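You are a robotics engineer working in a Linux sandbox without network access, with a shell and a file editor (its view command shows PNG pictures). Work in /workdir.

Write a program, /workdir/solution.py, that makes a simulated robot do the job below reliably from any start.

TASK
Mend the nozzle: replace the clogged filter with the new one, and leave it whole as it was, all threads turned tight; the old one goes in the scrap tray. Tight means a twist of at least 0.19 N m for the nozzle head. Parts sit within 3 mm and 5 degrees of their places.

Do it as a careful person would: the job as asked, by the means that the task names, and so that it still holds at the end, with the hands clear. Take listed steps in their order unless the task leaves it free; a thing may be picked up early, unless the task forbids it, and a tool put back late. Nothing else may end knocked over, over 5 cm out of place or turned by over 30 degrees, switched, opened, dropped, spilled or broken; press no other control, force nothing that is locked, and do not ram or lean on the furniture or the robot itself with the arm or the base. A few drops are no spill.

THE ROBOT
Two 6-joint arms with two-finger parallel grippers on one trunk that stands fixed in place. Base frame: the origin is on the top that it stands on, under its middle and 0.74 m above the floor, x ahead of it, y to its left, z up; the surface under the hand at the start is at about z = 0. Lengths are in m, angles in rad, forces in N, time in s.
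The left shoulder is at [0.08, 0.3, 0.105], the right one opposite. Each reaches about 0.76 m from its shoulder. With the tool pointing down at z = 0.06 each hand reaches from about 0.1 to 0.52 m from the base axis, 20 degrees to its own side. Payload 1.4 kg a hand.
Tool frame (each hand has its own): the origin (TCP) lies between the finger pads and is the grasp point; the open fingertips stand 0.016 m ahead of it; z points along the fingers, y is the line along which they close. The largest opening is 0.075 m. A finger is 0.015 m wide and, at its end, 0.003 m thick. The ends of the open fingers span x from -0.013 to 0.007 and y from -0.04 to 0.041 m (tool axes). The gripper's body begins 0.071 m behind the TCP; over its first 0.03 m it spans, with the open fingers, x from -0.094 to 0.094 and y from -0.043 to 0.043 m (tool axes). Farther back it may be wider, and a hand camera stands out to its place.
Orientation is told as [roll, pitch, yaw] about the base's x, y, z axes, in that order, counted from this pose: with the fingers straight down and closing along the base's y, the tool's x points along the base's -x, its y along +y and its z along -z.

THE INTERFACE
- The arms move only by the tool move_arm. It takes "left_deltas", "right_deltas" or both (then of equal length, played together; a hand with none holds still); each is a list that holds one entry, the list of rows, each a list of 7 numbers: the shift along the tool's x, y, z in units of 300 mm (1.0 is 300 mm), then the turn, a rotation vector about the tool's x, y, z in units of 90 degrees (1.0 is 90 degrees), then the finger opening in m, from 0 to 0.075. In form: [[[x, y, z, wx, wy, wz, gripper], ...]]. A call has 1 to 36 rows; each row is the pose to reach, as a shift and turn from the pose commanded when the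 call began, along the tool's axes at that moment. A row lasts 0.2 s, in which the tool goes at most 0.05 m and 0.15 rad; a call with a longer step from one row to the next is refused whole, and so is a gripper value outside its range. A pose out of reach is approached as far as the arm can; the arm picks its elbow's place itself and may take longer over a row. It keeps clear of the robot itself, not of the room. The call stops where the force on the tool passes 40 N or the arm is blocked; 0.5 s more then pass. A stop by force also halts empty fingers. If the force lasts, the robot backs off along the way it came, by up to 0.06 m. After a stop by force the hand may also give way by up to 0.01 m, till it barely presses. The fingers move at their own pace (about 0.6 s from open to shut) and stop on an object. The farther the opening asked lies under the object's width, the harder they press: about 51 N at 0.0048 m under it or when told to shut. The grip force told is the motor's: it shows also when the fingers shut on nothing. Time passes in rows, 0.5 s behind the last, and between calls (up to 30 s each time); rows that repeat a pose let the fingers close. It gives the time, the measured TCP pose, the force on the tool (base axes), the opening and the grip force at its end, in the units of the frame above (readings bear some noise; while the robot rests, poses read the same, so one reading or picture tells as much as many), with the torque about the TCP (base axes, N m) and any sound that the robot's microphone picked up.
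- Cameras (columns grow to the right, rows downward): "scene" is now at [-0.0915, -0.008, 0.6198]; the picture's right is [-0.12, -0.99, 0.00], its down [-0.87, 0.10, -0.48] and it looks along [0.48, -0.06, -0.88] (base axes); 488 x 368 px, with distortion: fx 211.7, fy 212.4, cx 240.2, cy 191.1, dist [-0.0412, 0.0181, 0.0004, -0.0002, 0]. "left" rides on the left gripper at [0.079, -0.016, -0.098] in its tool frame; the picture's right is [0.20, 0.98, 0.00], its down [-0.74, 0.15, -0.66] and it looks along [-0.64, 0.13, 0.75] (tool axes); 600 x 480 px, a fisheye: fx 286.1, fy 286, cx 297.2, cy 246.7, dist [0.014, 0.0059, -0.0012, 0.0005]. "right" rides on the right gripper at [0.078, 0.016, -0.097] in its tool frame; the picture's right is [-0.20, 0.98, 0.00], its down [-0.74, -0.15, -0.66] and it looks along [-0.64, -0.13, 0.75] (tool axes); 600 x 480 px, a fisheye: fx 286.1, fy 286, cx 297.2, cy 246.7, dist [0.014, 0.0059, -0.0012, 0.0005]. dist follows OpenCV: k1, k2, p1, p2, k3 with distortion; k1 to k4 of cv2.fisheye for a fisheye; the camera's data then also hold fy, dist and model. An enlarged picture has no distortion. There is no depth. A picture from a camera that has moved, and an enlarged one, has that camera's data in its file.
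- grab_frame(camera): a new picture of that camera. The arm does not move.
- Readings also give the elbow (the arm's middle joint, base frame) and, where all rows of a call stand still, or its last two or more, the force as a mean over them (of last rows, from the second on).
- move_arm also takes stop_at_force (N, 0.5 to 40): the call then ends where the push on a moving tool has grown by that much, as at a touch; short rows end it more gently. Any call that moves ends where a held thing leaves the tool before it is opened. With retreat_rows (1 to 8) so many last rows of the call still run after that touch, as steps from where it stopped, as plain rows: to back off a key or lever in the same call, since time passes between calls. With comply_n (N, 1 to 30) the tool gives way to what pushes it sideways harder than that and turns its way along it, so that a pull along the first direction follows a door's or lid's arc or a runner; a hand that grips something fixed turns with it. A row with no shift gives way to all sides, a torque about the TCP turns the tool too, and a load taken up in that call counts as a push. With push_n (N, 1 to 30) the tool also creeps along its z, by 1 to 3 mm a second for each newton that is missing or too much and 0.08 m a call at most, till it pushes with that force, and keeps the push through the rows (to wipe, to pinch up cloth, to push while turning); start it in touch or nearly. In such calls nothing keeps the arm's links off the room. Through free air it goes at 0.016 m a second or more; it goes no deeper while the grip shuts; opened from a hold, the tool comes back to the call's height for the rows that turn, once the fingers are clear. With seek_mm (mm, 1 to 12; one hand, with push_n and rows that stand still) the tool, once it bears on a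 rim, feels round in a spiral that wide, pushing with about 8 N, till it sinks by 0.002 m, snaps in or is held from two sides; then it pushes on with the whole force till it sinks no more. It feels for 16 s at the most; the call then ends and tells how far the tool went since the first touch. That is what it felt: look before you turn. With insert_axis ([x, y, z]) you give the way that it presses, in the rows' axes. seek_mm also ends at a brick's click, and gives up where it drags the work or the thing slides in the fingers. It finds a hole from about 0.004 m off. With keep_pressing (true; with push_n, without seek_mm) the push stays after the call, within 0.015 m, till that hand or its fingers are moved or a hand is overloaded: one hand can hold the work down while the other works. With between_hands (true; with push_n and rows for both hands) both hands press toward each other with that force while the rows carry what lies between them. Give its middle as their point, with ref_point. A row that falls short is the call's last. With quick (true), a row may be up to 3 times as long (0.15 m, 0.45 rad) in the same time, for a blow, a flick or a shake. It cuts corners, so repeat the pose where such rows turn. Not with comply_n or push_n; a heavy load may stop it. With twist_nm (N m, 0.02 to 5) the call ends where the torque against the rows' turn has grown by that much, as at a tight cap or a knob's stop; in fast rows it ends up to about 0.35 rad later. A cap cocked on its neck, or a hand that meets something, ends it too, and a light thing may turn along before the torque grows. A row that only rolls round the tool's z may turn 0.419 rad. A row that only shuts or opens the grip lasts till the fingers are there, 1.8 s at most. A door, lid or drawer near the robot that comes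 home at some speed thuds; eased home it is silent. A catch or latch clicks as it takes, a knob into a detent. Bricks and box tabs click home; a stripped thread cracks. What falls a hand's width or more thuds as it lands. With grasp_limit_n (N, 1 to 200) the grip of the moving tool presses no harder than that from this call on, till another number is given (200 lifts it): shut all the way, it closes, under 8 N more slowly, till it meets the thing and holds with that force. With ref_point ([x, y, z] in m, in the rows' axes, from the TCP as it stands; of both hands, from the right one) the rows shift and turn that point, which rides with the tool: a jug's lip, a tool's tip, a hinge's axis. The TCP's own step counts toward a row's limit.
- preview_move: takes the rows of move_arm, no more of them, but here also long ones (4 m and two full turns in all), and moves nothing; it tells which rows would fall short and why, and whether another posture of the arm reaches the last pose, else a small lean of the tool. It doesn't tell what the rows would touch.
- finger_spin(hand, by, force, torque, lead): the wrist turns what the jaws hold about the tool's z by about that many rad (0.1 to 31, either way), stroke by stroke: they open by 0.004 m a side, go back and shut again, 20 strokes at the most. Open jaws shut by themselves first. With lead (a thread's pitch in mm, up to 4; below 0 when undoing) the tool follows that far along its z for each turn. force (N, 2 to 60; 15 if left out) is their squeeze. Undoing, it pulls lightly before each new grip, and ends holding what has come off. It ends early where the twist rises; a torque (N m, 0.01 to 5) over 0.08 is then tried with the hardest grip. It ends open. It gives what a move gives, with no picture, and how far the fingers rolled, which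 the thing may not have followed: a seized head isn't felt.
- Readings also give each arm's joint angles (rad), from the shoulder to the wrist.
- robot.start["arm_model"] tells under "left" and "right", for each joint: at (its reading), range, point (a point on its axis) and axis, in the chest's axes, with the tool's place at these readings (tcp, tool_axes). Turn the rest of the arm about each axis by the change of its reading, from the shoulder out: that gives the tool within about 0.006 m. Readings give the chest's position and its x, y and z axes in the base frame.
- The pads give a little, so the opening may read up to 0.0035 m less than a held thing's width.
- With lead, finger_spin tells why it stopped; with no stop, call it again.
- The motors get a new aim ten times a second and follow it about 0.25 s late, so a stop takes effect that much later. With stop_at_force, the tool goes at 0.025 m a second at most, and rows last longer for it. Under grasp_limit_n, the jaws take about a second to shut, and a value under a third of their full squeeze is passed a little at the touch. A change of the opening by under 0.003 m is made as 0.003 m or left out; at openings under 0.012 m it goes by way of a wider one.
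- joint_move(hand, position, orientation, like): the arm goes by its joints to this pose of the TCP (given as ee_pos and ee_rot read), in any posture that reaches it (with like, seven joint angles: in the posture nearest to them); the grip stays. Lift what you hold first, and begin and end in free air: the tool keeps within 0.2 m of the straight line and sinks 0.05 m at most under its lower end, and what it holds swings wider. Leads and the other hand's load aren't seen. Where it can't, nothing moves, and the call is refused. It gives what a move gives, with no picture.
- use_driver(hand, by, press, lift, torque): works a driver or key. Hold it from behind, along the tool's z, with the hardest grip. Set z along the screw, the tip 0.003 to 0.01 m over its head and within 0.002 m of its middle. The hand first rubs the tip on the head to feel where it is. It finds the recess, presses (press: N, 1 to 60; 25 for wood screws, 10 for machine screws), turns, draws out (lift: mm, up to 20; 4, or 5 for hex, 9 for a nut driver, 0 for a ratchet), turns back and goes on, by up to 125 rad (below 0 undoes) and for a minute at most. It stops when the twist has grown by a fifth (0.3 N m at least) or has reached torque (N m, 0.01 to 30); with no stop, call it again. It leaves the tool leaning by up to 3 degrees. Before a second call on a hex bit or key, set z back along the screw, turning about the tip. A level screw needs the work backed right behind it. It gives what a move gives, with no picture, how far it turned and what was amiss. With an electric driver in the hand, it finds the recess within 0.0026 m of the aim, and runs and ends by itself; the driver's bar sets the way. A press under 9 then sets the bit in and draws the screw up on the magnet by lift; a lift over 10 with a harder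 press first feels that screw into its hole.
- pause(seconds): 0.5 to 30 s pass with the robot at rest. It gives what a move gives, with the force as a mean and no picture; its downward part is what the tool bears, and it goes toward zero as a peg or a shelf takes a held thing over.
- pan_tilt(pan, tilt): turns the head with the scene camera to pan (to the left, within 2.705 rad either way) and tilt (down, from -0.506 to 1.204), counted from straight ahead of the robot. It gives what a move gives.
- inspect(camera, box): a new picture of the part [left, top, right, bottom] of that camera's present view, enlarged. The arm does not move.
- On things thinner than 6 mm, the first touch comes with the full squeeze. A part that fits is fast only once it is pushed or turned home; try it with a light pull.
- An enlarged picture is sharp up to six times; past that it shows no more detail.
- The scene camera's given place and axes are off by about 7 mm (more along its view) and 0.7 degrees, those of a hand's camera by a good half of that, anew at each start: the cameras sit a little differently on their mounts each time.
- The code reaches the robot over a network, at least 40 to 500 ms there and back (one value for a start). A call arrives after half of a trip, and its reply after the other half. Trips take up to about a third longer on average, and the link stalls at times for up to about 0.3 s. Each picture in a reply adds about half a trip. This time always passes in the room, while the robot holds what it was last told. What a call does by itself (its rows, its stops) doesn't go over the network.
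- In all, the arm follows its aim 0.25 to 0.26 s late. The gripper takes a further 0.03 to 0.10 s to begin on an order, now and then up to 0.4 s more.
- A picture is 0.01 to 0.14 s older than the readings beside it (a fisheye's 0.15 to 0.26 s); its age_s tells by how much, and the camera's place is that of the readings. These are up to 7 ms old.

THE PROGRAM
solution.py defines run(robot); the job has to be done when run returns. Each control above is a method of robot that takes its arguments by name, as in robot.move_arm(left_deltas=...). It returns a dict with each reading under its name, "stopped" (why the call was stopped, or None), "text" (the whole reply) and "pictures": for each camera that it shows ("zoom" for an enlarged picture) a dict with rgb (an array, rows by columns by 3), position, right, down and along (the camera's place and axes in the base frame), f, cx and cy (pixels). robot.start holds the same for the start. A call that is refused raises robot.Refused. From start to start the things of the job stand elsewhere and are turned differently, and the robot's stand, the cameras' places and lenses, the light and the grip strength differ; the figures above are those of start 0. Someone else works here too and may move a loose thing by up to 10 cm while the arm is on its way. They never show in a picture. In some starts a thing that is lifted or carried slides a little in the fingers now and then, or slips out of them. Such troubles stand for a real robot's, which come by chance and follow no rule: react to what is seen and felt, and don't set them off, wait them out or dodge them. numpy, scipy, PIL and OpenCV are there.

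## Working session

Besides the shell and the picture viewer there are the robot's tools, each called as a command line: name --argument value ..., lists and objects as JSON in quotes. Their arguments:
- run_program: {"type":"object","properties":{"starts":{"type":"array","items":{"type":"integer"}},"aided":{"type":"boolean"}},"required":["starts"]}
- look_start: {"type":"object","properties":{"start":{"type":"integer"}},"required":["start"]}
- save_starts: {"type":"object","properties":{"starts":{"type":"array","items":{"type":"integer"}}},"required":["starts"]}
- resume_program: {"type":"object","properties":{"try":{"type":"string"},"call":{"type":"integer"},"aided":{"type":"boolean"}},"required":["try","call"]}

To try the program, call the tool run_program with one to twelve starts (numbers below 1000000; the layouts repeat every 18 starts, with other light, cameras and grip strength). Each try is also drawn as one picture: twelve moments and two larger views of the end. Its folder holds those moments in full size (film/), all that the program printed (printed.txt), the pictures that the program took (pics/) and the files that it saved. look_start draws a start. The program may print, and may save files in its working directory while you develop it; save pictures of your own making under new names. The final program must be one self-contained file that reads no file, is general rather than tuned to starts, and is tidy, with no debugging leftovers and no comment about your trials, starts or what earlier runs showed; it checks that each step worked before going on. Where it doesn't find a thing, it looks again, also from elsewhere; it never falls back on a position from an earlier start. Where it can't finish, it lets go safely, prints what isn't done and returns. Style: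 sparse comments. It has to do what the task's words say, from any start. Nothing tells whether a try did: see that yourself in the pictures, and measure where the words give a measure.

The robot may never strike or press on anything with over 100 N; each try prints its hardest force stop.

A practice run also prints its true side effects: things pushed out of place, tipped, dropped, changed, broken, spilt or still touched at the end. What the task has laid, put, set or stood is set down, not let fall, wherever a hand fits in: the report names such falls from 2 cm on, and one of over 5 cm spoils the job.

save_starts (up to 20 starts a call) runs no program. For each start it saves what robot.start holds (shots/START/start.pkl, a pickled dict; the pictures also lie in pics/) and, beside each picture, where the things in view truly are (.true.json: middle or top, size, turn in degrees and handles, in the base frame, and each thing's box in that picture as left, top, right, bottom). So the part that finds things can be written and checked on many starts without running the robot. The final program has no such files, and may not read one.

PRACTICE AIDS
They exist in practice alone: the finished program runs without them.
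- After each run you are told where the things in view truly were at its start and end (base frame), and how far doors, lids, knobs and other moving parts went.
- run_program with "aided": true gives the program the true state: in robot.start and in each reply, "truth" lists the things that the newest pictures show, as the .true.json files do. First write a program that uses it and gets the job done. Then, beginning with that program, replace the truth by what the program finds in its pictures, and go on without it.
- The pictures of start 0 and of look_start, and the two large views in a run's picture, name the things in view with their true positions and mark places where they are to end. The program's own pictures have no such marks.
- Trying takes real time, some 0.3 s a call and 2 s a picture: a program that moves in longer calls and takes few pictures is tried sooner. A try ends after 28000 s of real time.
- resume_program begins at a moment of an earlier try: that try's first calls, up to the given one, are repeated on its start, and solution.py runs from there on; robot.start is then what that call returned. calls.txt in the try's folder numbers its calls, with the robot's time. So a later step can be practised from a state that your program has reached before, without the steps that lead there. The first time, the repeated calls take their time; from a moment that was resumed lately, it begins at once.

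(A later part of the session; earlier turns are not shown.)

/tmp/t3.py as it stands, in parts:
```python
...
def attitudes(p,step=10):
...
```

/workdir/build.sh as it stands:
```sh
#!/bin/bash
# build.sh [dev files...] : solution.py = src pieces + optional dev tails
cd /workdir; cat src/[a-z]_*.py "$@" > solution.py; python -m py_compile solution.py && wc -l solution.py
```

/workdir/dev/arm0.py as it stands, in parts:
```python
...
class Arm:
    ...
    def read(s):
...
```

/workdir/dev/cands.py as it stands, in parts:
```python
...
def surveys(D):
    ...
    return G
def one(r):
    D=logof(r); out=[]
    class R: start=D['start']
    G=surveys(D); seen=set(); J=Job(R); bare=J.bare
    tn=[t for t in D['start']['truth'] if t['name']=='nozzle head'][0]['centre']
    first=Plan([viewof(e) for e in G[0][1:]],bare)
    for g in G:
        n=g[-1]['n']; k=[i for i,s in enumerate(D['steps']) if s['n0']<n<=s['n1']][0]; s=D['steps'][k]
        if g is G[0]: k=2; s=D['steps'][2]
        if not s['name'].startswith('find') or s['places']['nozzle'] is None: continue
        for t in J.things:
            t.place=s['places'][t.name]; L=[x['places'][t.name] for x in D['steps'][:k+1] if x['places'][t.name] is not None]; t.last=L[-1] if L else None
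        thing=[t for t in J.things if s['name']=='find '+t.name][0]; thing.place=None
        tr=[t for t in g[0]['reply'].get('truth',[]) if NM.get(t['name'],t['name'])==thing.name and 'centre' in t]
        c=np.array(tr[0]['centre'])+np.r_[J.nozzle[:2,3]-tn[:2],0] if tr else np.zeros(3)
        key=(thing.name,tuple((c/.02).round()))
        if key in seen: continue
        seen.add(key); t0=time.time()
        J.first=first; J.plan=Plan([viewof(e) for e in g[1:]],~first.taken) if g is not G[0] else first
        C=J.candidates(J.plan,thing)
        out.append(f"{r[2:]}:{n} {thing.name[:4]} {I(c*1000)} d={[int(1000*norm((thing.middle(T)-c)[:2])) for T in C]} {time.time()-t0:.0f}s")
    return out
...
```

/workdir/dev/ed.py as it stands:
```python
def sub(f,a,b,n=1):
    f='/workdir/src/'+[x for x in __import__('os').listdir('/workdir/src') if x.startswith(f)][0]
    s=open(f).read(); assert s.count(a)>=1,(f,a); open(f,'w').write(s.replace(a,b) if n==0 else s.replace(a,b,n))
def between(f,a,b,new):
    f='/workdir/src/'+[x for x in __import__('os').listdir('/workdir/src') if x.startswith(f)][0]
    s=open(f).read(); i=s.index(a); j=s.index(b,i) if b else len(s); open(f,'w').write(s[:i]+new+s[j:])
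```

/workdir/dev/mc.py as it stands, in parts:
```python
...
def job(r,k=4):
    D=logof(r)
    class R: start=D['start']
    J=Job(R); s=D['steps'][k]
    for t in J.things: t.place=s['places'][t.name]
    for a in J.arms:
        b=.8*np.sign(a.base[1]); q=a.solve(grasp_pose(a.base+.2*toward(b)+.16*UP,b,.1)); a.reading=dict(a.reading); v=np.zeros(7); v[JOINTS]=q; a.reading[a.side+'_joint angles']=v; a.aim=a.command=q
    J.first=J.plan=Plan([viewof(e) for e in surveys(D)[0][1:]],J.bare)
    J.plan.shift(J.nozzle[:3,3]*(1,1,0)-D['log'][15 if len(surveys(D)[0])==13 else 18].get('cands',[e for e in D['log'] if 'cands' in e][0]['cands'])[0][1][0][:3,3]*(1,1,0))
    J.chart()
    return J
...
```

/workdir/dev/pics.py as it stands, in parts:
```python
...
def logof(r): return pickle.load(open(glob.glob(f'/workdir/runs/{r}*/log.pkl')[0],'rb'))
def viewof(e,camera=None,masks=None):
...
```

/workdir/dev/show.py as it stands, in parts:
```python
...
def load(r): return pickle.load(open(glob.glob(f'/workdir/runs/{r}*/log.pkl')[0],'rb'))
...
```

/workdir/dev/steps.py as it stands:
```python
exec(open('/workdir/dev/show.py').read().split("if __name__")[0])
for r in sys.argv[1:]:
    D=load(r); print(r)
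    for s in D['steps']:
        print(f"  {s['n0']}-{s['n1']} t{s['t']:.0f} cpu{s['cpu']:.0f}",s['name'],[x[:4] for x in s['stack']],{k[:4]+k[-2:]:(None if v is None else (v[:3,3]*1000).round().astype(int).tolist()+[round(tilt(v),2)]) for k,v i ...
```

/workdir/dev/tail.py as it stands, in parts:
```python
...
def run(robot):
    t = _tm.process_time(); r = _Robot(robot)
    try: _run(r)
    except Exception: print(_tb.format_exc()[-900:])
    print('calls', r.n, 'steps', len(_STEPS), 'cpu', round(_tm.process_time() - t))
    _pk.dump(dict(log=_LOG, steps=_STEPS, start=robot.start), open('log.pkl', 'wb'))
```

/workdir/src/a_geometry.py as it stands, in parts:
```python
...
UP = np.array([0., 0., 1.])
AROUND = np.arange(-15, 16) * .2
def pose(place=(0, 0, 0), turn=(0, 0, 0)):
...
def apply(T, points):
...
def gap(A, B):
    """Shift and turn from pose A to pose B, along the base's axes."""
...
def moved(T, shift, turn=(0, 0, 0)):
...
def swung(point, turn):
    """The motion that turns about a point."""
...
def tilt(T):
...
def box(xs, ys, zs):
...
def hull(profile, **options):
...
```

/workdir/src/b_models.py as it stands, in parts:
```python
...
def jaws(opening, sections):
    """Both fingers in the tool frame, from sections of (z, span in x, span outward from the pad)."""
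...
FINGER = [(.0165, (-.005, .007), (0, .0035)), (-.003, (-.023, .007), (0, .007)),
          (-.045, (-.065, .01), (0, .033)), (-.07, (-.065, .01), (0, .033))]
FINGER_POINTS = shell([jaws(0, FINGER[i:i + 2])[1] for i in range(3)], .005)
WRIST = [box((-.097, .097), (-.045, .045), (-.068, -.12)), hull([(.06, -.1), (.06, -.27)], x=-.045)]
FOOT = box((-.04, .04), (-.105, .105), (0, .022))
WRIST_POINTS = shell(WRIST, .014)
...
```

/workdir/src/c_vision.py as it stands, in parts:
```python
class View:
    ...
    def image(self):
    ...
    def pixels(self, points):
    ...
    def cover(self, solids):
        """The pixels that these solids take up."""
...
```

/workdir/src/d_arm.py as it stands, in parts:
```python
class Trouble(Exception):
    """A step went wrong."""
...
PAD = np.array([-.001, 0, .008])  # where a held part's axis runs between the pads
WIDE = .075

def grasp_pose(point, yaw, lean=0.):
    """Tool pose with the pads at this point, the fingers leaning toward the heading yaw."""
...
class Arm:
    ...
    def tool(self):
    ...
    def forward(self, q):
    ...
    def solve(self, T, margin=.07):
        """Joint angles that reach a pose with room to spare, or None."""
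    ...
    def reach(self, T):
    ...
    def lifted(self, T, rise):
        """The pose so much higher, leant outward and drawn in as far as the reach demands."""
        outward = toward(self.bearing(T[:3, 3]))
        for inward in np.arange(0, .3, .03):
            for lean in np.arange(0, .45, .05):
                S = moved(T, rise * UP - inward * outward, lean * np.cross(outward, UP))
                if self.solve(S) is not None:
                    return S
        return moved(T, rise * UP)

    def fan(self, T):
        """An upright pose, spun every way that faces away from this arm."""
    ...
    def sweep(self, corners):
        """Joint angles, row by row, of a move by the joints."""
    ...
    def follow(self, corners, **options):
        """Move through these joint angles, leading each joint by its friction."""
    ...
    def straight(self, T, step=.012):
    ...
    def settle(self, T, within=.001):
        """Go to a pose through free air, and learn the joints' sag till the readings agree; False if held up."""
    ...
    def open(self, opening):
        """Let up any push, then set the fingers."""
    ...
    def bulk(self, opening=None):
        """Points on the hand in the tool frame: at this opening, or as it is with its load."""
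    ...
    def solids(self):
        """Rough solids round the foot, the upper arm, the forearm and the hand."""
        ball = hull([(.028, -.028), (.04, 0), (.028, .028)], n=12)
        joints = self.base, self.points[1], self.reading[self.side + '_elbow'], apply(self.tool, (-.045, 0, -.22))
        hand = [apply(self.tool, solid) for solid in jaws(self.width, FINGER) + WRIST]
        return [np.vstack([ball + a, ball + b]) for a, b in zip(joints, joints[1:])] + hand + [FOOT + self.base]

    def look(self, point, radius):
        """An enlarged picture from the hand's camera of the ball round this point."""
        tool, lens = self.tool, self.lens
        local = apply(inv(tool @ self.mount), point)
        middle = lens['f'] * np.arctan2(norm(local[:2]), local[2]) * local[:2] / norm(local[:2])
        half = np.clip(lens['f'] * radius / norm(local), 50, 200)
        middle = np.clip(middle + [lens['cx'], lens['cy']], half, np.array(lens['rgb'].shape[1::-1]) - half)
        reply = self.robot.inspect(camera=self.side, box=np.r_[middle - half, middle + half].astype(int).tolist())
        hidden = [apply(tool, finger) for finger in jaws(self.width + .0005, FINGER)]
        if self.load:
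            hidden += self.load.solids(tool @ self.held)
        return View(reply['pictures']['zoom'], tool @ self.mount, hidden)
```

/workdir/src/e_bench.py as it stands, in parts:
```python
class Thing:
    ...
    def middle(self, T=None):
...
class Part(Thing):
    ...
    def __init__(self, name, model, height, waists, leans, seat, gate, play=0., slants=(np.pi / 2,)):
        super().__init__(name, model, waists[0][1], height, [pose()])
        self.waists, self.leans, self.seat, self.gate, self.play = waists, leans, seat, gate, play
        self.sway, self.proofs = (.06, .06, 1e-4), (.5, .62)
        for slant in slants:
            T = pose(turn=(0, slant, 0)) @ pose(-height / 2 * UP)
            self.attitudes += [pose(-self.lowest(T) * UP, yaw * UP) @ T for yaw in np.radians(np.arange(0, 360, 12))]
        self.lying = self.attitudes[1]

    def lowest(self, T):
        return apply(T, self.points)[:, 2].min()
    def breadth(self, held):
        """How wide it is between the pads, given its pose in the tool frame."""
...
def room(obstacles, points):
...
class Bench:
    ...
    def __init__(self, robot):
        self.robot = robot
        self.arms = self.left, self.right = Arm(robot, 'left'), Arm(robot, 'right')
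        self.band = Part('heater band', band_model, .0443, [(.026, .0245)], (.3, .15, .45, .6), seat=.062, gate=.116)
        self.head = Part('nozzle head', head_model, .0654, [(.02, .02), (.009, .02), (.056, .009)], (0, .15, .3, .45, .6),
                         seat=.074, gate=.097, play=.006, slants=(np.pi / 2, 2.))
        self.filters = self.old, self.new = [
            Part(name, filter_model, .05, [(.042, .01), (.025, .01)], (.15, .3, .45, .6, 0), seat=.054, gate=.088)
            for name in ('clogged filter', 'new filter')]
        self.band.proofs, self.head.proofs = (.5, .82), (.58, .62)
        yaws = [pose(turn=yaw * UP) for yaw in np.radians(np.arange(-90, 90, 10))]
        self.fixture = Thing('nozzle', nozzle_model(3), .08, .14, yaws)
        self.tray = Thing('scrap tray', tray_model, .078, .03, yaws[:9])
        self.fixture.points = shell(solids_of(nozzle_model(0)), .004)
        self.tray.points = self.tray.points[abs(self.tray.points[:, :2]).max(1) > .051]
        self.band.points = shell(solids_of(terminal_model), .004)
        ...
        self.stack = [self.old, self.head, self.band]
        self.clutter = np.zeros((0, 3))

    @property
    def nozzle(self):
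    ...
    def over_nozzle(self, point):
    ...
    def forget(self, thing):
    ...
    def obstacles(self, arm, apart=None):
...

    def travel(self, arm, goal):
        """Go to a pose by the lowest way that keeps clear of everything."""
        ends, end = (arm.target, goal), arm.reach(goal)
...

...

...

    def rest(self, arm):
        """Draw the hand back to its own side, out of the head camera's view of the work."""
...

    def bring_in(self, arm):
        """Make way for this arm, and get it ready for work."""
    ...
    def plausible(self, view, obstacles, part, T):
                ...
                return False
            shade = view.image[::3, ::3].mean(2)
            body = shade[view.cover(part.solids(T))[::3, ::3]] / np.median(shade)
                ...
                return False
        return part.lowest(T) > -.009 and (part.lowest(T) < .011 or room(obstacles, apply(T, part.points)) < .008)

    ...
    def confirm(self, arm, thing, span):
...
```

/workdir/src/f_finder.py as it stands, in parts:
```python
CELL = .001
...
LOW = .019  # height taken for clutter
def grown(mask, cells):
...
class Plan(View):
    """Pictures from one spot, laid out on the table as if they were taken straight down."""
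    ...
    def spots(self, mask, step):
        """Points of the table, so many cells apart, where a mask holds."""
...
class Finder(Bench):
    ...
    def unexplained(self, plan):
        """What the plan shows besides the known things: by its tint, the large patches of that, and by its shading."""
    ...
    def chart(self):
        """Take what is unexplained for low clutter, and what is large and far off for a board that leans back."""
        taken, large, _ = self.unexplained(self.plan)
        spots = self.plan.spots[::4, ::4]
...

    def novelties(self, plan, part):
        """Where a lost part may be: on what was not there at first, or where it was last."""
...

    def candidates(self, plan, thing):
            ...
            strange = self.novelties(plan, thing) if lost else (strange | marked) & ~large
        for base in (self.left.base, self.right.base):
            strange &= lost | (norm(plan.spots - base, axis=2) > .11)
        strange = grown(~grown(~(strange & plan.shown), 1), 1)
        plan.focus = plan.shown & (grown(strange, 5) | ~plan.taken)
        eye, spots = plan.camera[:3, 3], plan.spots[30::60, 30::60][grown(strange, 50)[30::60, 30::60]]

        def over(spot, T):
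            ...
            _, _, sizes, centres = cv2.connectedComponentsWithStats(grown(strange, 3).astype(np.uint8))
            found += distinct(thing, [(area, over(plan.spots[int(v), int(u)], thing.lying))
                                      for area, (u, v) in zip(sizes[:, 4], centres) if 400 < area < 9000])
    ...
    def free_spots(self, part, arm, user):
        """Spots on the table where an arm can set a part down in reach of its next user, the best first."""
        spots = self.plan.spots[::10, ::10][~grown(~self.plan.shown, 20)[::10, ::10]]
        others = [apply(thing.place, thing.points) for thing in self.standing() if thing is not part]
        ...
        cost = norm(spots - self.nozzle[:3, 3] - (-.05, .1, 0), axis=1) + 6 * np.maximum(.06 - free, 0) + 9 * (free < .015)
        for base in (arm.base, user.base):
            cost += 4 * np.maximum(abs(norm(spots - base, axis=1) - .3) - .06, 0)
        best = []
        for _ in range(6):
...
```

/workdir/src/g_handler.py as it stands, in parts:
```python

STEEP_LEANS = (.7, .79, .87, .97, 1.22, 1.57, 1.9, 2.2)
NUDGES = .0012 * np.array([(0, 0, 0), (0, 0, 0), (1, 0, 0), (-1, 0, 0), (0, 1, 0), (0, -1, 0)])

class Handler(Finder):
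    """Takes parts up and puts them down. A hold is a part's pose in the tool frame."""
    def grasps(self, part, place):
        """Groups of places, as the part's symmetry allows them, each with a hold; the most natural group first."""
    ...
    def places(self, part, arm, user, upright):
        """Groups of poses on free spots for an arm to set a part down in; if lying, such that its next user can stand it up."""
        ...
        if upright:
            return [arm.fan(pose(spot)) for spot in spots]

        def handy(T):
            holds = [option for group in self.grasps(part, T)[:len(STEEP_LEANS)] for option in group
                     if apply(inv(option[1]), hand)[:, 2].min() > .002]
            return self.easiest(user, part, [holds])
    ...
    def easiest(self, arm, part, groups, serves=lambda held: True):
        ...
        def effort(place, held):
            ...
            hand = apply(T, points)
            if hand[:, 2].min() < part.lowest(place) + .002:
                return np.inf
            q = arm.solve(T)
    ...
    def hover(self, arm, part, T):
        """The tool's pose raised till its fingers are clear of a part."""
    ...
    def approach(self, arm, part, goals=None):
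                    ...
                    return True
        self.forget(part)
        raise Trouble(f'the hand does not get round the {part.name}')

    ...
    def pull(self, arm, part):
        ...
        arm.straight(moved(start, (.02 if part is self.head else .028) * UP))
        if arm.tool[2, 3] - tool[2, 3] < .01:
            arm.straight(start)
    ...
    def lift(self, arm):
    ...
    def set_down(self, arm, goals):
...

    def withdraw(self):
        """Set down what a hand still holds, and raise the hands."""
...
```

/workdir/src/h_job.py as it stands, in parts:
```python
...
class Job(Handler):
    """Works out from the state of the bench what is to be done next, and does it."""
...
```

View /workdir/m1.png

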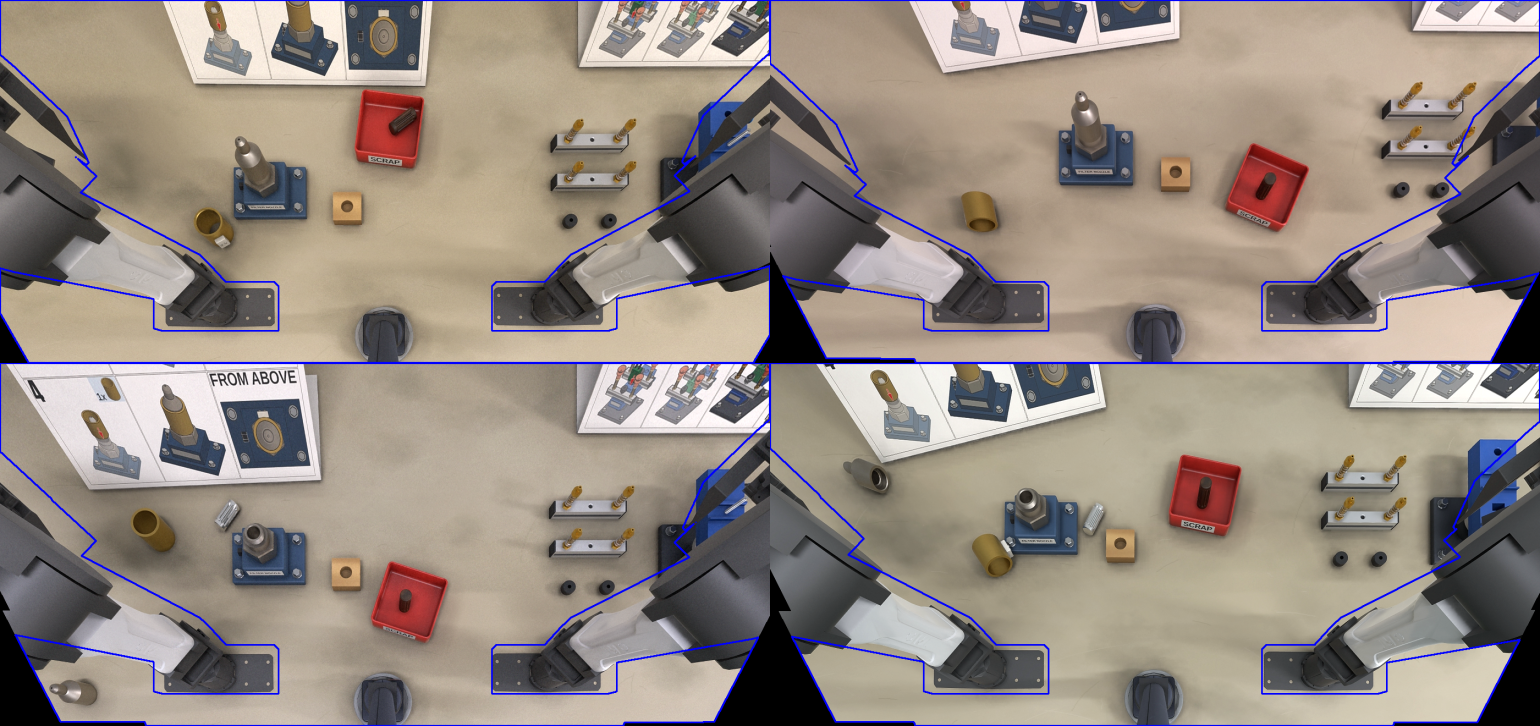

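```bash
cd /workdir; cat > /tmp/e2.py <<'E'
exec(open('/workdir/dev/ed.py').read())
between('d',"        ball = hull(","    def look(","""        ball = hull([(.028, -.028), (.04, 0), (.028, .028)], n=12)
        elbow, wrist = self.reading[self.side + '_elbow'], apply(self.tool, (-.045, 0, -.22))
        joints = ball + self.base, ball + self.points[1], 1.5 * ball + elbow, ball + wrist
        hand = [apply(self.tool, solid) for solid in jaws(self.width, FINGER) + WRIST]
        return [np.vstack(link) for link in zip(joints, joints[1:])] + hand + [FOOT + self.base]

""")
between('f',"        taken, large, _ = self.unexplained(self.plan)","    def novelties","""        plan = self.plan
        taken, large, _ = self.unexplained(plan)
        low = plan.spots(taken, 4) + LOW * UP
        uv = np.clip(plan.pixels(low), 0, plan.size - 1).astype(int)
        board = large & plan.cover([box((.3, 1), (-1, 1), (0,))])
        depths = CELL * np.cumsum(board[::-4, ::4], axis=0)[::-1][board[::4, ::4]]
        self.clutter = np.vstack([low[plan.taken[uv[:, 1], uv[:, 0]]], plan.spots(board, 4) + np.outer(LOW + 6 * depths, UP)])

""")
sub('f',"""        for base in (self.left.base, self.right.base):
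            strange &= lost | (norm(plan.spots - base, axis=2) > .11)
""","")
sub('f',"eye, spots = plan.camera[:3, 3], plan.spots[30::60, 30::60][grown(strange, 50)[30::60, 30::60]]","eye, spots = plan.camera[:3, 3], plan.spots(grown(strange, 50), 60)")
sub('f',"over(plan.spots[int(v), int(u)], thing.lying)","over(plan.corner - CELL * np.r_[v, u, 0], thing.lying)")
sub('f',"self.plan.spots[::10, ::10][~grown(~self.plan.shown, 20)[::10, ::10]]","self.plan.spots(~grown(~self.plan.shown, 25), 10)")
E
python /tmp/e2.py; python dev/steps.py 023_start23 023_start24 023_start29 2>&1| cut -c1-150 | grep -v "withdraw\|rest" | awk '!s[$4 $5 $6 $7]++ || /023/' | head -40; cat runs/023_start23/printed.txt | tail -22
```

```text
023_start23
  0-28 t47 cpu20 find nozzle ['clog', 'nozz', 'heat'] {'nozzle': None} 
  28-30 t54 cpu3 find scrap tray ['clog', 'nozz', 'heat'] {'scraay': None} 
  30-32 t66 cpu13 find new filter ['clog', 'nozz', 'heat'] {'cloger': [267, 157, 54, np.float64(0.0)], 'new er': None} 
  32-36 t74 cpu2 note_terminal ['clog', 'nozz', 'heat'] {} -0.007
  36-70 t127 cpu5 park heater band ['clog', 'nozz'] {'heatnd': [268, 158, 63, np.float64(0.0)]} -0.007
  70-135 t306 cpu3 park nozzle head ['clog'] {'nozzle': [266, 157, 0, np.float64(0.0)], 'nozzad': [267, 157, 74, np.float64(0.0)]} -0.007
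  138-158 t329 cpu29 find nozzle head ['clog'] {'nozzle': [265, 157, 0, np.float64(0.01)], 'nozzad': None} -0.007
  158-192 t435 cpu199 scrap [] {} -0.007
  192-228 t520 cpu8 mount new filter ['new '] {'cloger': [213, -121, 8, np.float64(0.01)], 'new er': [169, 41, 2, np.float64(0.01)]} -0.007
  228-241 t553 cpu6 mount nozzle head ['new '] {'nozzle': [266, 157, 0, np.float64(0.01)], 'nozzad': [249, 288, 20, np.float64(1.56)]} -0.007
  244-264 t583 cpu11 find nozzle head ['new '] {'nozzle': [266, 157, 0, np.float64(0.01)], 'nozzad': None} -0.007
023_start24
  133-160 t335 cpu4 scrap [] {} -0.005
  160-175 t379 cpu22 mount new filter [] {'cloger': [192, -43, 9, np.float64(0.05)], 'new er': [296, 309, -1, np.float64(0.01)]} -0.005
  178-198 t556 cpu143 find new filter [] {'cloger': [192, -43, 9, np.float64(0.05)], 'new er': None} -0.005
Traceback (most recent call last):
  File "/workdir/dev/steps.py", line 3, in <module>
  File "<string>", line 4, in load
IndexError: list index out of range
DROP 58 heater band [298 307  14]
DROP 133 nozzle head [287 210 115]
Trouble: the nozzle head slipped from the fingers.
  at 135 park nozzle head
DROP 239 nozzle head [249 281  54]
Trouble: the nozzle head slipped from the fingers.
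  at 241 mount nozzle head
Trouble: the nozzle head does not come free.
  at 305 mount nozzle head
Trouble: a pose is out of reach of the left arm.
  at 307 withdraw
Trouble: a pose is out of reach of the left arm.
  at 307 withdraw
Trouble: a pose is out of reach of the left arm.
  at 307 withdraw
Trouble: a pose is out of reach of the left arm.
  at 307 withdraw
Not done: the nozzle head is not screwed tight.
Not done: the heater band is not back as it was.
calls 308 steps 21 cpu 311
```

```bash
cd /workdir; cat > /tmp/v.py <<'E'
exec(open('/workdir/dev/cands.py').read().split("def one(r)")[0])
def I(v): return '['+' '.join(f'{x:.0f}' for x in v)+']'
D=logof('023_start23')
class R: start=D['start']
J=Job(R); a=J.left
for e in D['log'][283:308]:
    if 'tool' in e:
        T=e['tool']; w=e['reply']['left_grip_width']
        print(e['n'],'/'.join(e['stack'][1:4]),I(T[:3,3]*1e3),'tilt %.0f'%np.degrees(np.pi-tilt(T)),'miss',I(gap(T,e['goal'])*1e3),'F',I(e['reply']['left_ft_force']),'Tq',np.round(e['reply']['left_wrist_torque'],1),'w%.0f'%(w*1e3),'low wrist %.0f fing %.0f'%(1e3*apply(T,WRIST_POINTS)[:,2].min(),1e3*apply(T,a.bulk(w))[:2*len(FINGER_POINTS),2].min()),np.round(e['q'],2) if e['n']%6==0 else '')
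E
OMP_NUM_THREADS=1 python /tmp/v.py; ls runs/023_start23 runs/023_start23/film
```

```text
284 follow/straight/lower [304 440 27] tilt 0 miss [1 -0 -4 2 -2 1] F [-2 -2 3] Tq [0.1 0.1 0. ] w17 low wrist 94 fing 10 
285 follow/straight/lower [305 440 27] tilt 0 miss [0 0 -8 -0 1 3] F [0 2 6] Tq [-0.1  0.2 -0. ] w17 low wrist 94 fing 10 
286 follow/open/release [305 440 27] tilt 0 miss [1 0 -1 1 -1 -1] F [0 -0 -2] Tq [0.1 0.  0. ] w17 low wrist 95 fing 11 
287 open/release/set_down [305 440 27] tilt 0 miss [0 0 -1 2 0 -1] F [1 1 -1] Tq [0.1 0.  0. ] w46 low wrist 95 fing 11 
288 follow/straight/release [305 438 77] tilt 1 miss [-0 2 -3 5 9 0] F [-1 -0 -2] Tq [ 0.1 -0.   0. ] w46 low wrist 144 fing 60 [-0.64  0.11  1.9   1.11  1.56  1.1 ]
290 follow/travel/approach [316 409 80] tilt 44 miss [-1 1 -4 3 12 -8] F [-0 0 1] Tq [-0. -0.  0.] w46 low wrist 60 fing 64 
291 open/approach/take [316 409 78] tilt 44 miss [-1 1 -3 8 7 -8] F [-0 0 2] Tq [-0. -0.  0.] w68 low wrist 59 fing 63 
293 follow/straight/settle [315 406 79] tilt 45 miss [-1 1 -4 7 8 -8] F [-3 -4 0] Tq [ 0.  -0.1 -0. ] w68 low wrist 58 fing 63 
294 follow/straight/approach [316 408 35] tilt 44 miss [-1 -1 -3 4 10 -9] F [-1 0 2] Tq [-0.   0.1 -0. ] w68 low wrist 14 fing 18 [-0.83  0.58  1.82  1.26  0.98  0.79]
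296 follow/straight/settle [316 407 33] tilt 45 miss [-2 0 -7 11 10 -10] F [-5 -4 2] Tq [ 0.2 -0.1  0.1] w68 low wrist 10 fing 15 
297 follow/settle/approach [315 407 33] tilt 45 miss [-1 0 -6 9 10 -7] F [-3 -1 5] Tq [ 0.6 -0.2  0.2] w68 low wrist 10 fing 15 
298 follow/settle/approach [316 408 32] tilt 45 miss [-1 -0 -6 7 11 -6] F [0 2 8] Tq [ 0.8 -0.1  0.3] w68 low wrist 10 fing 14 
299 follow/settle/approach [315 408 32] tilt 45 miss [-1 -0 -5 6 8 -3] F [-2 -0 9] Tq [ 0.9 -0.2  0.3] w68 low wrist 9 fing 14 
300 follow/settle/approach [315 408 31] tilt 44 miss [-1 -1 -4 2 10 -2] F [-2 3 12] Tq [ 1.2 -0.2  0.4] w68 low wrist 9 fing 13 [-0.82  0.6   1.8   1.28  1.    0.8 ]
301 follow/settle/approach [315 408 31] tilt 44 miss [-1 -1 -4 2 10 -2] F [-2 1 12] Tq [ 1.4 -0.3  0.4] w68 low wrist 9 fing 13 
302 follow/settle/approach [315 408 31] tilt 44 miss [-0 -0 -4 2 9 -1] F [-2 2 14] Tq [ 1.6 -0.3  0.4] w68 low wrist 9 fing 13 
303 shut/grip/take [320 410 26] tilt 43 miss [-6 -3 1 -25 49 9] F [-1 -0 12] Tq [ 1.  -0.2 -0.1] w39 low wrist 8 fing 10 
304 follow/straight/pull [318 412 28] tilt 43 miss [-4 -4 18 -30 20 6] F [-0 0 -1] Tq [-0.  -0.2  0. ] w39 low wrist 11 fing 12 
305 follow/straight/pull [317 412 26] tilt 43 miss [-3 -4 0 -27 19 3] F [1 1 14] Tq [ 1.5 -0.   0.2] w39 low wrist 8 fing 10 
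306 follow/open/withdraw [317 411 27] tilt 43 miss [0 0 -0 -3 1 4] F [-1 -1 10] Tq [ 1.2 -0.2  0.3] w39 low wrist 9 fing 10 [-0.82  0.6   1.8   1.25  1.01  0.8 ]
307 open/withdraw/attempt [312 410 30] tilt 43 miss [6 2 -4 16 -36 -0] F [-4 -1 10] Tq [ 1.  -0.1  0.4] w58 low wrist 9 fing 12 
308 follow/travel/rest [205 456 159] tilt 7 miss [-7 -13 9 -46 -13 -9] F [2 3 2] Tq [-0.1 -0.   0. ] w59 low wrist 212 fing 140 
runs/023_start23:
calls.txt
film
film.png
log.pkl
pics
printed.txt
solution.py

runs/023_start23/film:
00_0s.png
01_38s.png
02_74s.png
03_98s.png
04_122s.png
05_159s.png
06_205s.png
07_261s.png
08_353s.png
09_470s.png
10_564s.png
11_675s.png
```

```bash
cd /workdir; cat > /tmp/e3.py <<'E'
import re
s=open('/workdir/dev/cands.py').read()
s=s.replace("def one(r):","""def planof(D,J,g,bare=None):
    rd=([e['reply'] for e in D['log'][:g[0]['n']] if 'left_elbow' in e['reply']])[-1]; old=[(a.reading,a.offsets) for a in J.arms]
    for a in J.arms:
        o=[e['offsets'] for e in D['log'][:g[0]['n']] if e.get('side')==a.side]; a.reading=rd
        if o: a.offsets=o[-1]
    m=J.left.solids()+J.right.solids(); V=[viewof(e) for e in g[1:]]
    for a,(x,y) in zip(J.arms,old): a.reading,a.offsets=x,y
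    for v in V: v.masks=m
    return Plan(V,bare)
def one(r):""")
s=s.replace("first=Plan([viewof(e) for e in G[0][1:]],bare)","first=planof(D,J,G[0])").replace("Plan([viewof(e) for e in g[1:]],~first.taken)","planof(D,J,g,~first.taken)")
open('/workdir/dev/cands.py','w').write(s)
s=open('/workdir/dev/mc.py').read()
s=s.replace("Plan([viewof(e) for e in surveys(D)[0][1:]],J.bare)","planof(D,J,surveys(D)[0])")
open('/workdir/dev/mc.py','w').write(s)
E
python /tmp/e3.py
cat > /tmp/v.py <<'E'
exec(open('/workdir/dev/mc.py').read().split("if __name__=='__main__':\n    J=")[0])
import collections
for r,name in (('023_start32','head'),('023_start18','new')):
    D=logof(r); J=job(r); part=getattr(J,name)
    k=[i for i,s in enumerate(D['steps']) if s['places'][part.name] is not None and s['name'].startswith('mount '+part.name)][-1]; s=D['steps'][k]
    for t in J.things: t.place=s['places'][t.name]
    J.stack=[p for p in J.parts if p.name in D['steps'][k-1]['stack']]; J.clutter=D['steps'][k-1]['clutter']
    print(r,I(part.middle()*1e3),I(part.place[:3,2]*100),'nozzle',I(J.nozzle[:3,3]*1e3),'tray',I(J.tray.place[:3,3]*1e3))
    for arm in J.arms:
        ob=J.obstacles(arm,part); R=[]
        for gi,g in enumerate(J.grasps(part,part.place)):
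            pts=arm.bulk(min(part.breadth(g[0][1])+.009,WIDE))
            for place,held in g:
                T=place@inv(held); h=apply(T,pts)
                if h[:,2].min()<.002 or arm.solve(T) is None: continue
                d,j=ob.query(h); i=d.argmin()
                R.append((round(d.min()*1e3,1),gi,int(part.breadth(held)*1e3),'tool'+I(pts[i]*1e3),I(ob.data[j[i]]*1e3),'up',arm.solve(moved(T,.02*UP)) is not None))
        print(arm.side,len(R),*sorted(R)[::-1][:3],sep='\n   ')
E
OMP_NUM_THREADS=1 python /tmp/v.py
```

```text
023_start32 [414 -32 20] [98 -20 0] nozzle [316 109 0] tray [404 -111 -4]
left
   24
   (np.float64(1.7), 48, 18, 'tool[3 -13 12]', '[432 -50 22]', 'up', True)
   (np.float64(1.5), 50, 18, 'tool[3 -18 12]', '[433 -54 22]', 'up', True)
   (np.float64(1.4), 29, 40, 'tool[3 -29 12]', '[385 -57 20]', 'up', True)
right
   30
   (np.float64(1.5), 50, 18, 'tool[3 -18 12]', '[433 -54 22]', 'up', True)
   (np.float64(1.4), 29, 40, 'tool[3 -29 12]', '[385 -57 20]', 'up', True)
   (np.float64(1.3), 28, 40, 'tool[3 -28 16]', '[385 -57 16]', 'up', True)
023_start18 [368 160 12] [29 -95 -10] nozzle [310 114 -1] tray [274 -152 5]
left
   71
   (np.float64(3.1), 13, 50, 'tool[-97 6 -68]', '[458 187 91]', 'up', True)
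   (np.float64(3.1), 13, 50, 'tool[-97 6 -68]', '[458 187 91]', 'up', True)
   (np.float64(1.5), 27, 50, 'tool[69 -19 -68]', '[294 112 76]', 'up', True)
right
   9
   (np.float64(1.3), 41, 50, 'tool[55 -45 -68]', '[301 88 56]', 'up', True)
   (np.float64(1.3), 41, 50, 'tool[55 -45 -68]', '[301 88 56]', 'up', True)
   (np.float64(0.9), 8, 20, 'tool[7 18 12]', '[347 167 11]', 'up', True)
```

```bash
cd /workdir; cat > /tmp/e4.py <<'E'
exec(open('/workdir/dev/ed.py').read())
# travel
between('e',"    def travel(self, arm, goal):","    def rest(",'''    def ways(self, arm, ends):
        """Poses to go by from one end to the other: ever higher over the things, then by detours."""
        lows = [apply(T, arm.bulk())[:, 2].min() for T in ends]
        for level in (0, .085, .11, .14, .17, .2)[0 if norm(gap(*ends)[:2]) < .03 else 1:]:
            yield [arm.lifted(T, level - low) for T, low in zip(ends, lows) if low < level]
        first, last = (arm.lifted(T, max(.11 - low, 0)) for T, low in zip(ends, lows))
        for T in [first, last] * 150:
            yield [first, moved(T, self.random.normal((0, 0, .03), (.09, .09, .03)), self.random.normal(0, (.2, .2, .7))), last]

    def travel(self, arm, goal):
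        """Go to a pose by the first way that keeps clear of everything; near its ends it need be no clearer than they are."""
        ends, end = (arm.target, goal), arm.reach(goal)
        points, obstacles = arm.bulk(), self.obstacles(arm)
        floor = min(apply(T, points)[:, 2].min() for T in ends) - .012
        spares = [room(obstacles, apply(T, points)) - .005 for T in ends]

        def clear(q):
            T = arm.forward(q)
            wanted = min(spare + max(norm(gap(T, E)[:3]) - .08, 0) / 2 for spare, E in zip(spares, ends))
            return room(obstacles, apply(T, points)) > min(wanted, .02) and apply(T, points)[:, 2].min() > floor

        for vias in self.ways(arm, ends):
            corners = [q for q in map(arm.solve, vias) if q is not None for _ in range(2)] + [end]
            if all(map(clear, arm.sweep([arm.aim] + corners))):
                arm.follow(corners)
                return
        raise Trouble(f'there is no free way for the {arm.side} arm')

''')
sub('e',"""        self.clutter = np.zeros((0, 3))
""","""        self.clutter = np.zeros((0, 3))
        self.random = np.random.default_rng(0)
""")
sub('d','''"""The pose so much higher, leant outward and drawn in as far as the reach demands."""''','''"""The pose so much higher, leant outward and drawn in as far as the reach demands; failing that, less high."""''')
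sub('d',"""        return moved(T, rise * UP)

    def fan""","""        return self.lifted(T, rise - .02) if rise > .02 else T

    def fan""")
# tint
between('e',"            shade = view.image[::3, ::3].mean(2)","        return part.lowest(T) > -.009",'''            image, body = view.image[::3, ::3] + 1, view.cover(part.solids(T))[::3, ::3]
            shade, tint = (values[body] / np.median(values) for values in (image.mean(2), image[..., 0] / image[..., 2]))
            if not body.any() or (np.quantile(shade, .25) > .6 if part is self.old else np.quantile(shade, .25) < .4 or np.median(tint) > 1.3):
                return False
''')
# spots
sub('f',"""        for base in (arm.base, user.base):
            cost += 4 * np.maximum(abs(norm(spots - base, axis=1) - .3) - .06, 0)
""","""        cost += 4 * np.maximum(.15 - spots[:, 0], 0)
        for base in (arm.base, user.base):
            cost += 4 * np.maximum(abs(norm(spots - base, axis=1) - .3) - .06, 0)
""")
sub('g',"""            return [arm.fan(pose(spot)) for spot in spots]
""","""            tipped = swung((part.radius, 0, 0), (0, .25 * np.arctan(2 * part.radius / part.height), 0))
            return [[T @ stance for T in arm.fan(pose(spot))] for stance in (pose(), tipped) for spot in spots]
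""")
sub('g',"""            if hand[:, 2].min() < part.lowest(place) + .002:
""","""            if above_table(hand) < min(part.lowest(place), .004):
""")
sub('g',"if apply(inv(option[1]), hand)[:, 2].min() > .002]","if above_table(apply(inv(option[1]), hand)) > -.008]")
sub('g','''class Handler(Finder):''','''def above_table(hand):
    """How far a hand's points could sink safely; the place of its body is less certain than that of its fingers."""
    return min(hand[:, 2].min() - .002, hand[-len(WRIST_POINTS):, 2].min() - .013)


class Handler(Finder):''')
sub('g',"""        if arm.tool[2, 3] - tool[2, 3] < .01:""","""        if part in self.stack and arm.tool[2, 3] - tool[2, 3] < .01:""")
sub('g',"STEEP_LEANS = (.7, .79, .87, .97,","STEEP_LEANS = (.7, .8, .9, .97,")
between('g',"    def withdraw(self):",None,'''    def shove(self, part):
        """Push a part that no hand can get round over the table, to where it has more room."""
        body, middle, options = apply(part.place, part.points), part.middle(), []
        for arm in self.arms:
            obstacles, points = self.obstacles(arm, part), arm.bulk(SHUT)
            for way in map(toward, AROUND[::2]):
                spares = [room(obstacles, body + run * way) for run in (0, .02, .04, .06)]
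                start = middle + (((body - middle) @ way).min() - .012) * way
                for _ in range(60 * (min(spares) > min(spares[0], .005) - .001)):
                    height = self.random.uniform(.5, 1.7) * part.radius + body[:, 2].min() + .008
                    T = moved(grasp_pose((*start[:2], height), self.random.uniform(-np.pi, np.pi)), 0, self.random.normal(0, .3, 3))
                    path = [moved(T, shift) for shift in (.04 * UP, 0, .025 * way, .05 * way)]
                    spare = min(min(room(obstacles, apply(S, points)), above_table(apply(S, points))) for S in path)
                    if spare > .002 and all(arm.solve(S) is not None for S in path):
                        options.append((min(spare, .008) + spares[-1] / 2 - height / 4 - abs(norm(path[-1][:3, 3] - arm.base) - .3) / 20, arm, path))
        if options:
            _, arm, path = max(options, key=lambda option: option[0])
            self.bring_in(arm)
            self.travel(arm, self.hover(arm, part, path[1]))
            self.confirm(arm, part, .012)
            shift = (part.middle() - middle) * (1, 1, 0)
            arm.open(SHUT)
            arm.settle(moved(path[1], shift), .002)
            arm.straight(moved(path[-1], shift), .005)

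    def withdraw(self):
        """Set down what a hand still holds, upright, lying or else just as it is held, and raise the hands."""
        for arm in self.arms:
            if arm.load:
                self.lift(arm)
                goals = [group for upright in (True, False) for group in self.places(arm.load, arm, arm, upright)]
                low = (.005 - apply(grasp_pose((0, 0, 0), 0), arm.bulk())[:, 2].min()) * UP
                goals += [[grasp_pose(spot + low, yaw) @ arm.held for yaw in AROUND] for spot in self.free_spots(arm.load, arm, arm)]
                self.set_down(arm, goals)
            arm.open(arm.opening or arm.width + .02)
            if arm.tool[2, 3] < .15:
                arm.straight(arm.lifted(arm.tool, .17 - arm.tool[2, 3]))
''')
sub('d',"WIDE = .075","WIDE, SHUT = .075, .002")
sub('h',"""        self.forget(part)
        raise Trouble(f'no hand can take""","""        if not self.over_nozzle(part.middle()):
            self.shove(part)
        self.forget(part)
        raise Trouble(f'no hand can take""")
E
python /tmp/e4.py; ./build.sh; for a in "023_start32 head" "023_start18 new" "023_start28 band"; do OMP_NUM_THREADS=1 python dev/mc.py $a 100 & done; wait
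```

```text
1559 solution.py
head 0 mm 1.6 {'--': 5}
head 0 mm 2.0 {'--': 1}
head 12 mm 2.0 {'--': 1}
head 24 mm 1.6 {'--': 1}
head 24 mm 2.0 {'--': 5}
nozzle [315 110 -1] slowest 9 [357 214 20]-72 [406 119 20]-36 [450 188 19]180 [447 146 20]-144 [381 -19 20]168 [384 210 20]72 [254 292 20]-120 [419 126 19]-36
band 0 mm 1.6 {'lU': 16, 'lL': 5, 'lLx': 2}
band 12 mm 1.6 {'lL': 2, 'lU': 5, 'rU': 1}
band 24 mm 1.6 {'lU': 11, 'lL': 1}
nozzle [264 209 1] slowest 9
new 0 mm 1.6 {'lU': 8, 'lLx': 3, 'lL': 3, '--': 2}
new 12 mm 1.6 {'lU': 3}
new 24 mm 1.6 {'lU': 7, 'lL': 2, 'lLx': 1}
nozzle [310 115 0] slowest 14 [395 123 10]96 [365 292 10]-144
```

```bash
cd /workdir; cat > /tmp/e5.py <<'E'
exec(open('/workdir/dev/ed.py').read())
sub('g',"""            tipped = swung((part.radius, 0, 0), (0, .25 * np.arctan(2 * part.radius / part.height), 0))
""","")
sub('g',"(pose(), tipped)","(pose(), part.tipped)")
sub('g',"above_table(apply(inv(option[1]), hand)) > -.008]","above_table(apply(part.tipped @ inv(option[1]), hand)) > 0]")
sub('e',"""        self.lying = self.attitudes[1]
""","""        self.lying = self.attitudes[1]
        self.tipped = swung((self.radius, 0, 0), (0, np.arctan(2 * self.radius / height) / 3, 0))  # from here it rights itself
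""")
E
python /tmp/e5.py; ./build.sh; for a in "023_start32 head" "023_start23 head" ; do OMP_NUM_THREADS=1 python dev/mc.py $a 150 & done; wait
```

```text
1559 solution.py
head 0 mm 1.6 {'lL': 7, 'lUx': 7, 'lU': 2, 'rU': 1, 'lLx': 1}
head 0 mm 2.0 {'lL': 6, '--': 1}
head 12 mm 1.6 {'lUx': 2, 'lL': 2}
head 12 mm 2.0 {'lL': 7}
head 24 mm 1.6 {'rUx': 3, 'lUx': 2, 'lU': 4, 'lL': 1}
head 24 mm 2.0 {'lL': 10}
nozzle [315 110 -1] slowest 5 [255 -120 19]12
head 0 mm 1.6 {'lL': 9, 'lLx': 1, 'rUx': 1, 'lUx': 5}
head 0 mm 2.0 {'lL': 16, '--': 1, 'rL': 1}
head 12 mm 1.6 {'lUx': 2, 'lL': 1, 'rUx': 1}
head 12 mm 2.0 {'lL': 5}
head 24 mm 1.6 {'lUx': 1, 'lU': 1}
head 24 mm 2.0 {'lL': 4}
nozzle [268 158 1] slowest 6 [134 18 19]-84
```

```bash
cd /workdir; sed -n '1,3p;244,246p' runs/023_start23/calls.txt | cut -c1-120; for r in 18 24 26 32; do python dev/steps.py 023_start$r | grep -v "withdraw\|rest" | tail -n +6 | awk '{print $1,$4,$5,$6}' | head -9 | tr '\n' '|'; echo; done; sed -n 1,30p dev/pics.py | cut -c1-220
```

```text
1 3.5 s move_arm
2 6.8 s move_arm
3 8.0 s pan_tilt
244 559.1 s move_arm
245 563.2 s move_arm
246 563.6 s grab_frame
36-55 park heater band|57-86 find heater band|86-111 park heater band|111-187 park nozzle head|187-227 scrap [] {}|227-244 mount new filter|247-267 find new filter|267-267 mount new filter|267-286 find new filter|
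36-60 park heater band|60-133 park nozzle head|133-160 scrap [] {}|160-175 mount new filter|178-198 find new filter|198-229 mount new filter|229-229 mount new filter|230-230 mount new filter|230-230 mount new filter|
36-51 park heater band|53-83 find heater band|83-147 park nozzle head|149-169 find nozzle head|169-195 scrap [] {}|195-206 mount new filter|209-229 find new filter|229-251 mount new filter|
40-54 park heater band|57-78 find heater band|78-110 park heater band|110-181 park nozzle head|181-215 scrap [] {}|215-234 mount new filter|237-258 find new filter|258-274 mount nozzle head|277-297 find nozzle head|
exec(open('/workdir/dev/lib.py').read())
def logof(r): return pickle.load(open(glob.glob(f'/workdir/runs/{r}*/log.pkl')[0],'rb'))
def viewof(e,camera=None,masks=None):
    p=dict(e['pic']); p['rgb']=cv2.imdecode(p['jpg'],1); return View(p,e['camera'] if camera is None else camera,e['masks'] if masks is None else masks)
def drawn(e):
    im=bright(viewof(e).rgb); best={}
    for f in e['fits']:
        if f['name'] not in best or f['q']>best[f['name']]['q']: best[f['name']]=f
    for f in list(best.values())[-1:]: im=overlay(viewof(e,f['camera'],f['masks']),lambda eye:f['solids'],f['T'],im)
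    cv2.putText(im,f"{e['n']} "+' '.join(f"{k[:4]} {f['q']:.2f}" for k,f in best.items()),(4,24),0,.8,(255,255,0),2); return im
if __name__=='__main__':
    ims=[]
    for a in sys.argv[3:]:
        r,ns=a.split(':'); D=logof(r)
        for part in ns.split(','):
            lo,hi=(int(x) for x in (part.split('-')*2)[:2])
            ims+=[drawn(e) for e in D['log'] if lo<=e['n']<=hi and 'pic' in e]
    tile(ims,int(sys.argv[1]),'/workdir/m1.png',int(sys.argv[2])); print(len(ims))
```

```bash
cd /workdir; cat > dev/mkres.py <<'E'
# mkres.py RUN:call ... -> /workdir/dev/res.pkl (states for dev/resume.py); call = end of a step
exec(open('/workdir/dev/cands.py').read().split("def one(r)")[0])
import os
S=pickle.load(open('/workdir/dev/res.pkl','rb')) if os.path.exists('/workdir/dev/res.pkl') else {}
for a in sys.argv[1:]:
    r,n=a.split(':'); n=int(n); D=logof(r); L=D['log'][:n]
    class R: start=D['start']
    J=Job(R); k=[i for i,s in enumerate(D['steps']) if s['n1']==n][-1]; s=D['steps'][k]; nx=D['steps'][k+1]
    arms={}
    for arm in J.arms:
        m=[e for e in L if e.get('side')==arm.side]; st=dict(offsets=m[-1]['offsets'],command=m[-1]['command'],aim=m[-1]['qgoal'],sag=m[-1]['sag'],opening=min(round(m[-1]['reply'][arm.side+'_grip_width'],3),.075))
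        p=[e for e in L if e['kind']=='inspect' and e['args']['camera']==arm.side]
        if p:
            t=[e for e in L[:p[-1]['n']] if e.get('side')==arm.side][-1]; st.update(mount=inv(t['tool'])@p[-1]['camera'],calibrated=True)
        arms[arm.side]=st
    G=surveys(D); first=planof(D,J,G[0]); T=[e for e in D['log'] if 'cands' in e][0]['cands'][0][1][0]
    drift=(D['steps'][1]['places']['nozzle']-T)[:3,3]*(1,1,0)
    last={t.name:([x['places'][t.name] for x in D['steps'][:k+1] if x['places'][t.name] is not None] or [None])[-1] for t in J.things}
    done=[x['name'] for x in D['steps'][:k+1]]
    f=f'/workdir/dev/res/{r}_{n}.pkl'; os.makedirs('/workdir/dev/res',exist_ok=True)
    pickle.dump(dict(start=D['start'],arms=arms,first={x:y for x,y in vars(first).items() if x!='image'},drift=drift,places=nx['places'],last=last,stack=s['stack'],terminal=s['terminal'],clutter=s['clutter'],
        tight='tighten' in done,threaded='tighten' in done or 'nozzle head' in s['stack'] and 'clogged filter' in s['stack']),open(f,'wb'))
    rd=[e['reply'] for e in L if 'left_elbow' in e['reply']][-1]; S[f]=np.r_[rd['t'],rd['left_joint angles']]
    print(a,nx['name'],s['stack'])
pickle.dump(S,open('/workdir/dev/res.pkl','wb'))
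E
cat > dev/resume.py <<'E'


_jinit = Job.__init__
def _ji(s, robot):
    now = robot.start
    if now['t'] < 1: return _jinit(s, robot)
    S = _pk.load(open('/workdir/dev/res.pkl', 'rb'))
    f = min(S, key=lambda f: abs(S[f][0] - now['t']) * .01 + abs(S[f][1:] - now['left_joint angles']).max()); print(f[17:], round(abs(S[f][1:] - now['left_joint angles']).max(), 3))
    st = _pk.load(open(f, 'rb')); robot.start = st['start']; _jinit(s, robot); _STEPS.append(dict(name='resumed', n0=0, n1=0, t=0, cpu=0, places=st['places'], clutter=st['clutter'], stack=st['stack'], terminal=st['terminal']))
    for a in s.arms: vars(a).update(st['arms'][a.side], reading=now)
    P = Plan.__new__(Plan); vars(P).update(st['first']); P.shift(st['drift']); s.first = s.plan = P; s.bare = ~P.taken; s.drift = st['drift']
    for t in s.things: t.place, t.last = st['places'][t.name], st['last'][t.name]
    s.stack = [p for p in s.parts if p.name in st['stack']]; s.terminal, s.clutter, s.tight, s.threaded = st['terminal'], st['clutter'], st['tight'], st['threaded']
Job.__init__ = _ji
E
sed -i "s/start=robot.start), open/start=r.start), open/" dev/tail.py
OMP_NUM_THREADS=1 python dev/mkres.py 023_start23:244 023_start18:247 023_start24:178 023_start26:209 023_start32:277 023_start28:372 023_start31:381; ./build.sh dev/tail.py dev/resume.py
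```

```text
023_start23:244 find nozzle head ['new filter']
023_start18:247 find new filter []
023_start24:178 find new filter []
023_start26:209 find new filter []
023_start32:277 find nozzle head ['new filter']
023_start28:372 find heater band ['new filter', 'nozzle head']
023_start31:381 find heater band ['new filter', 'nozzle head']
1649 solution.py
```

resume_program --try "023_start23" --call 244 --aided true

```text
start 23: the program ran to its end; ended at 1038 s after 288 calls; force stops 0; side effects: none; picture: runs/024_start23/film.png
truly, at the start (base frame, m): filter middle [0.165, 0.043, 0.025], turned -56.0 degrees; heater band middle [0.269, 0.155, 0.084], turned -90.0 degrees; nozzle head middle [0.265, 0.155, 0.107], turned -90.0 degrees; scrap tray top [0.213, -0.12, 0.004], turned -119.0 degrees; cup rail middle [0.35, -0.42, 0.032], turned -90.0 degrees; nozzle leaflet middle [0.502, 0.09, 0.133], turned -84.0 degrees; cup rail middle [0.28, -0.42, 0.032], turned -90.0 degrees; thumb nut middle [0.21, -0.385, 0.008], turned -90.0 degrees; thumb nut middle [0.21, -0.455, 0.008], turned -90.0 degrees; scrap tray middle [0.213, -0.12, 0.015], turned -119.0 degrees; filter block middle [0.235, 0.015, 0.009], turned -90.0 degrees; gripper leaflet middle [0.589, -0.615, 0.133], turned -90.0 degrees
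truly, at the end (base frame, m): heater band middle [0.269, 0.155, 0.084], turned -90.0 degrees; nozzle head middle [0.265, 0.155, 0.107], turned -10.0 degrees; clogged filter middle [0.209, -0.118, 0.029], turned -137.0 degrees; scrap tray top [0.213, -0.12, 0.004], turned -119.0 degrees; thumb nut middle [0.21, -0.455, 0.008], turned -90.0 degrees; thumb nut middle [0.21, -0.385, 0.008], turned -90.0 degrees; cup rail middle [0.28, -0.42, 0.032], turned -90.0 degrees; cup rail middle [0.35, -0.42, 0.032], turned -90.0 degrees; scrap tray middle [0.213, -0.12, 0.015], turned -119.0 degrees; gripper leaflet middle [0.589, -0.615, 0.133], turned -90.0 degrees; peg board middle [0.34, -0.82, 0.008], turned -90.0 degrees
023_start23_244.pkl 0.0
Trouble: the heater band is not where it was.
  at 205 mount heater band
calls 288 steps 13 cpu 40
```

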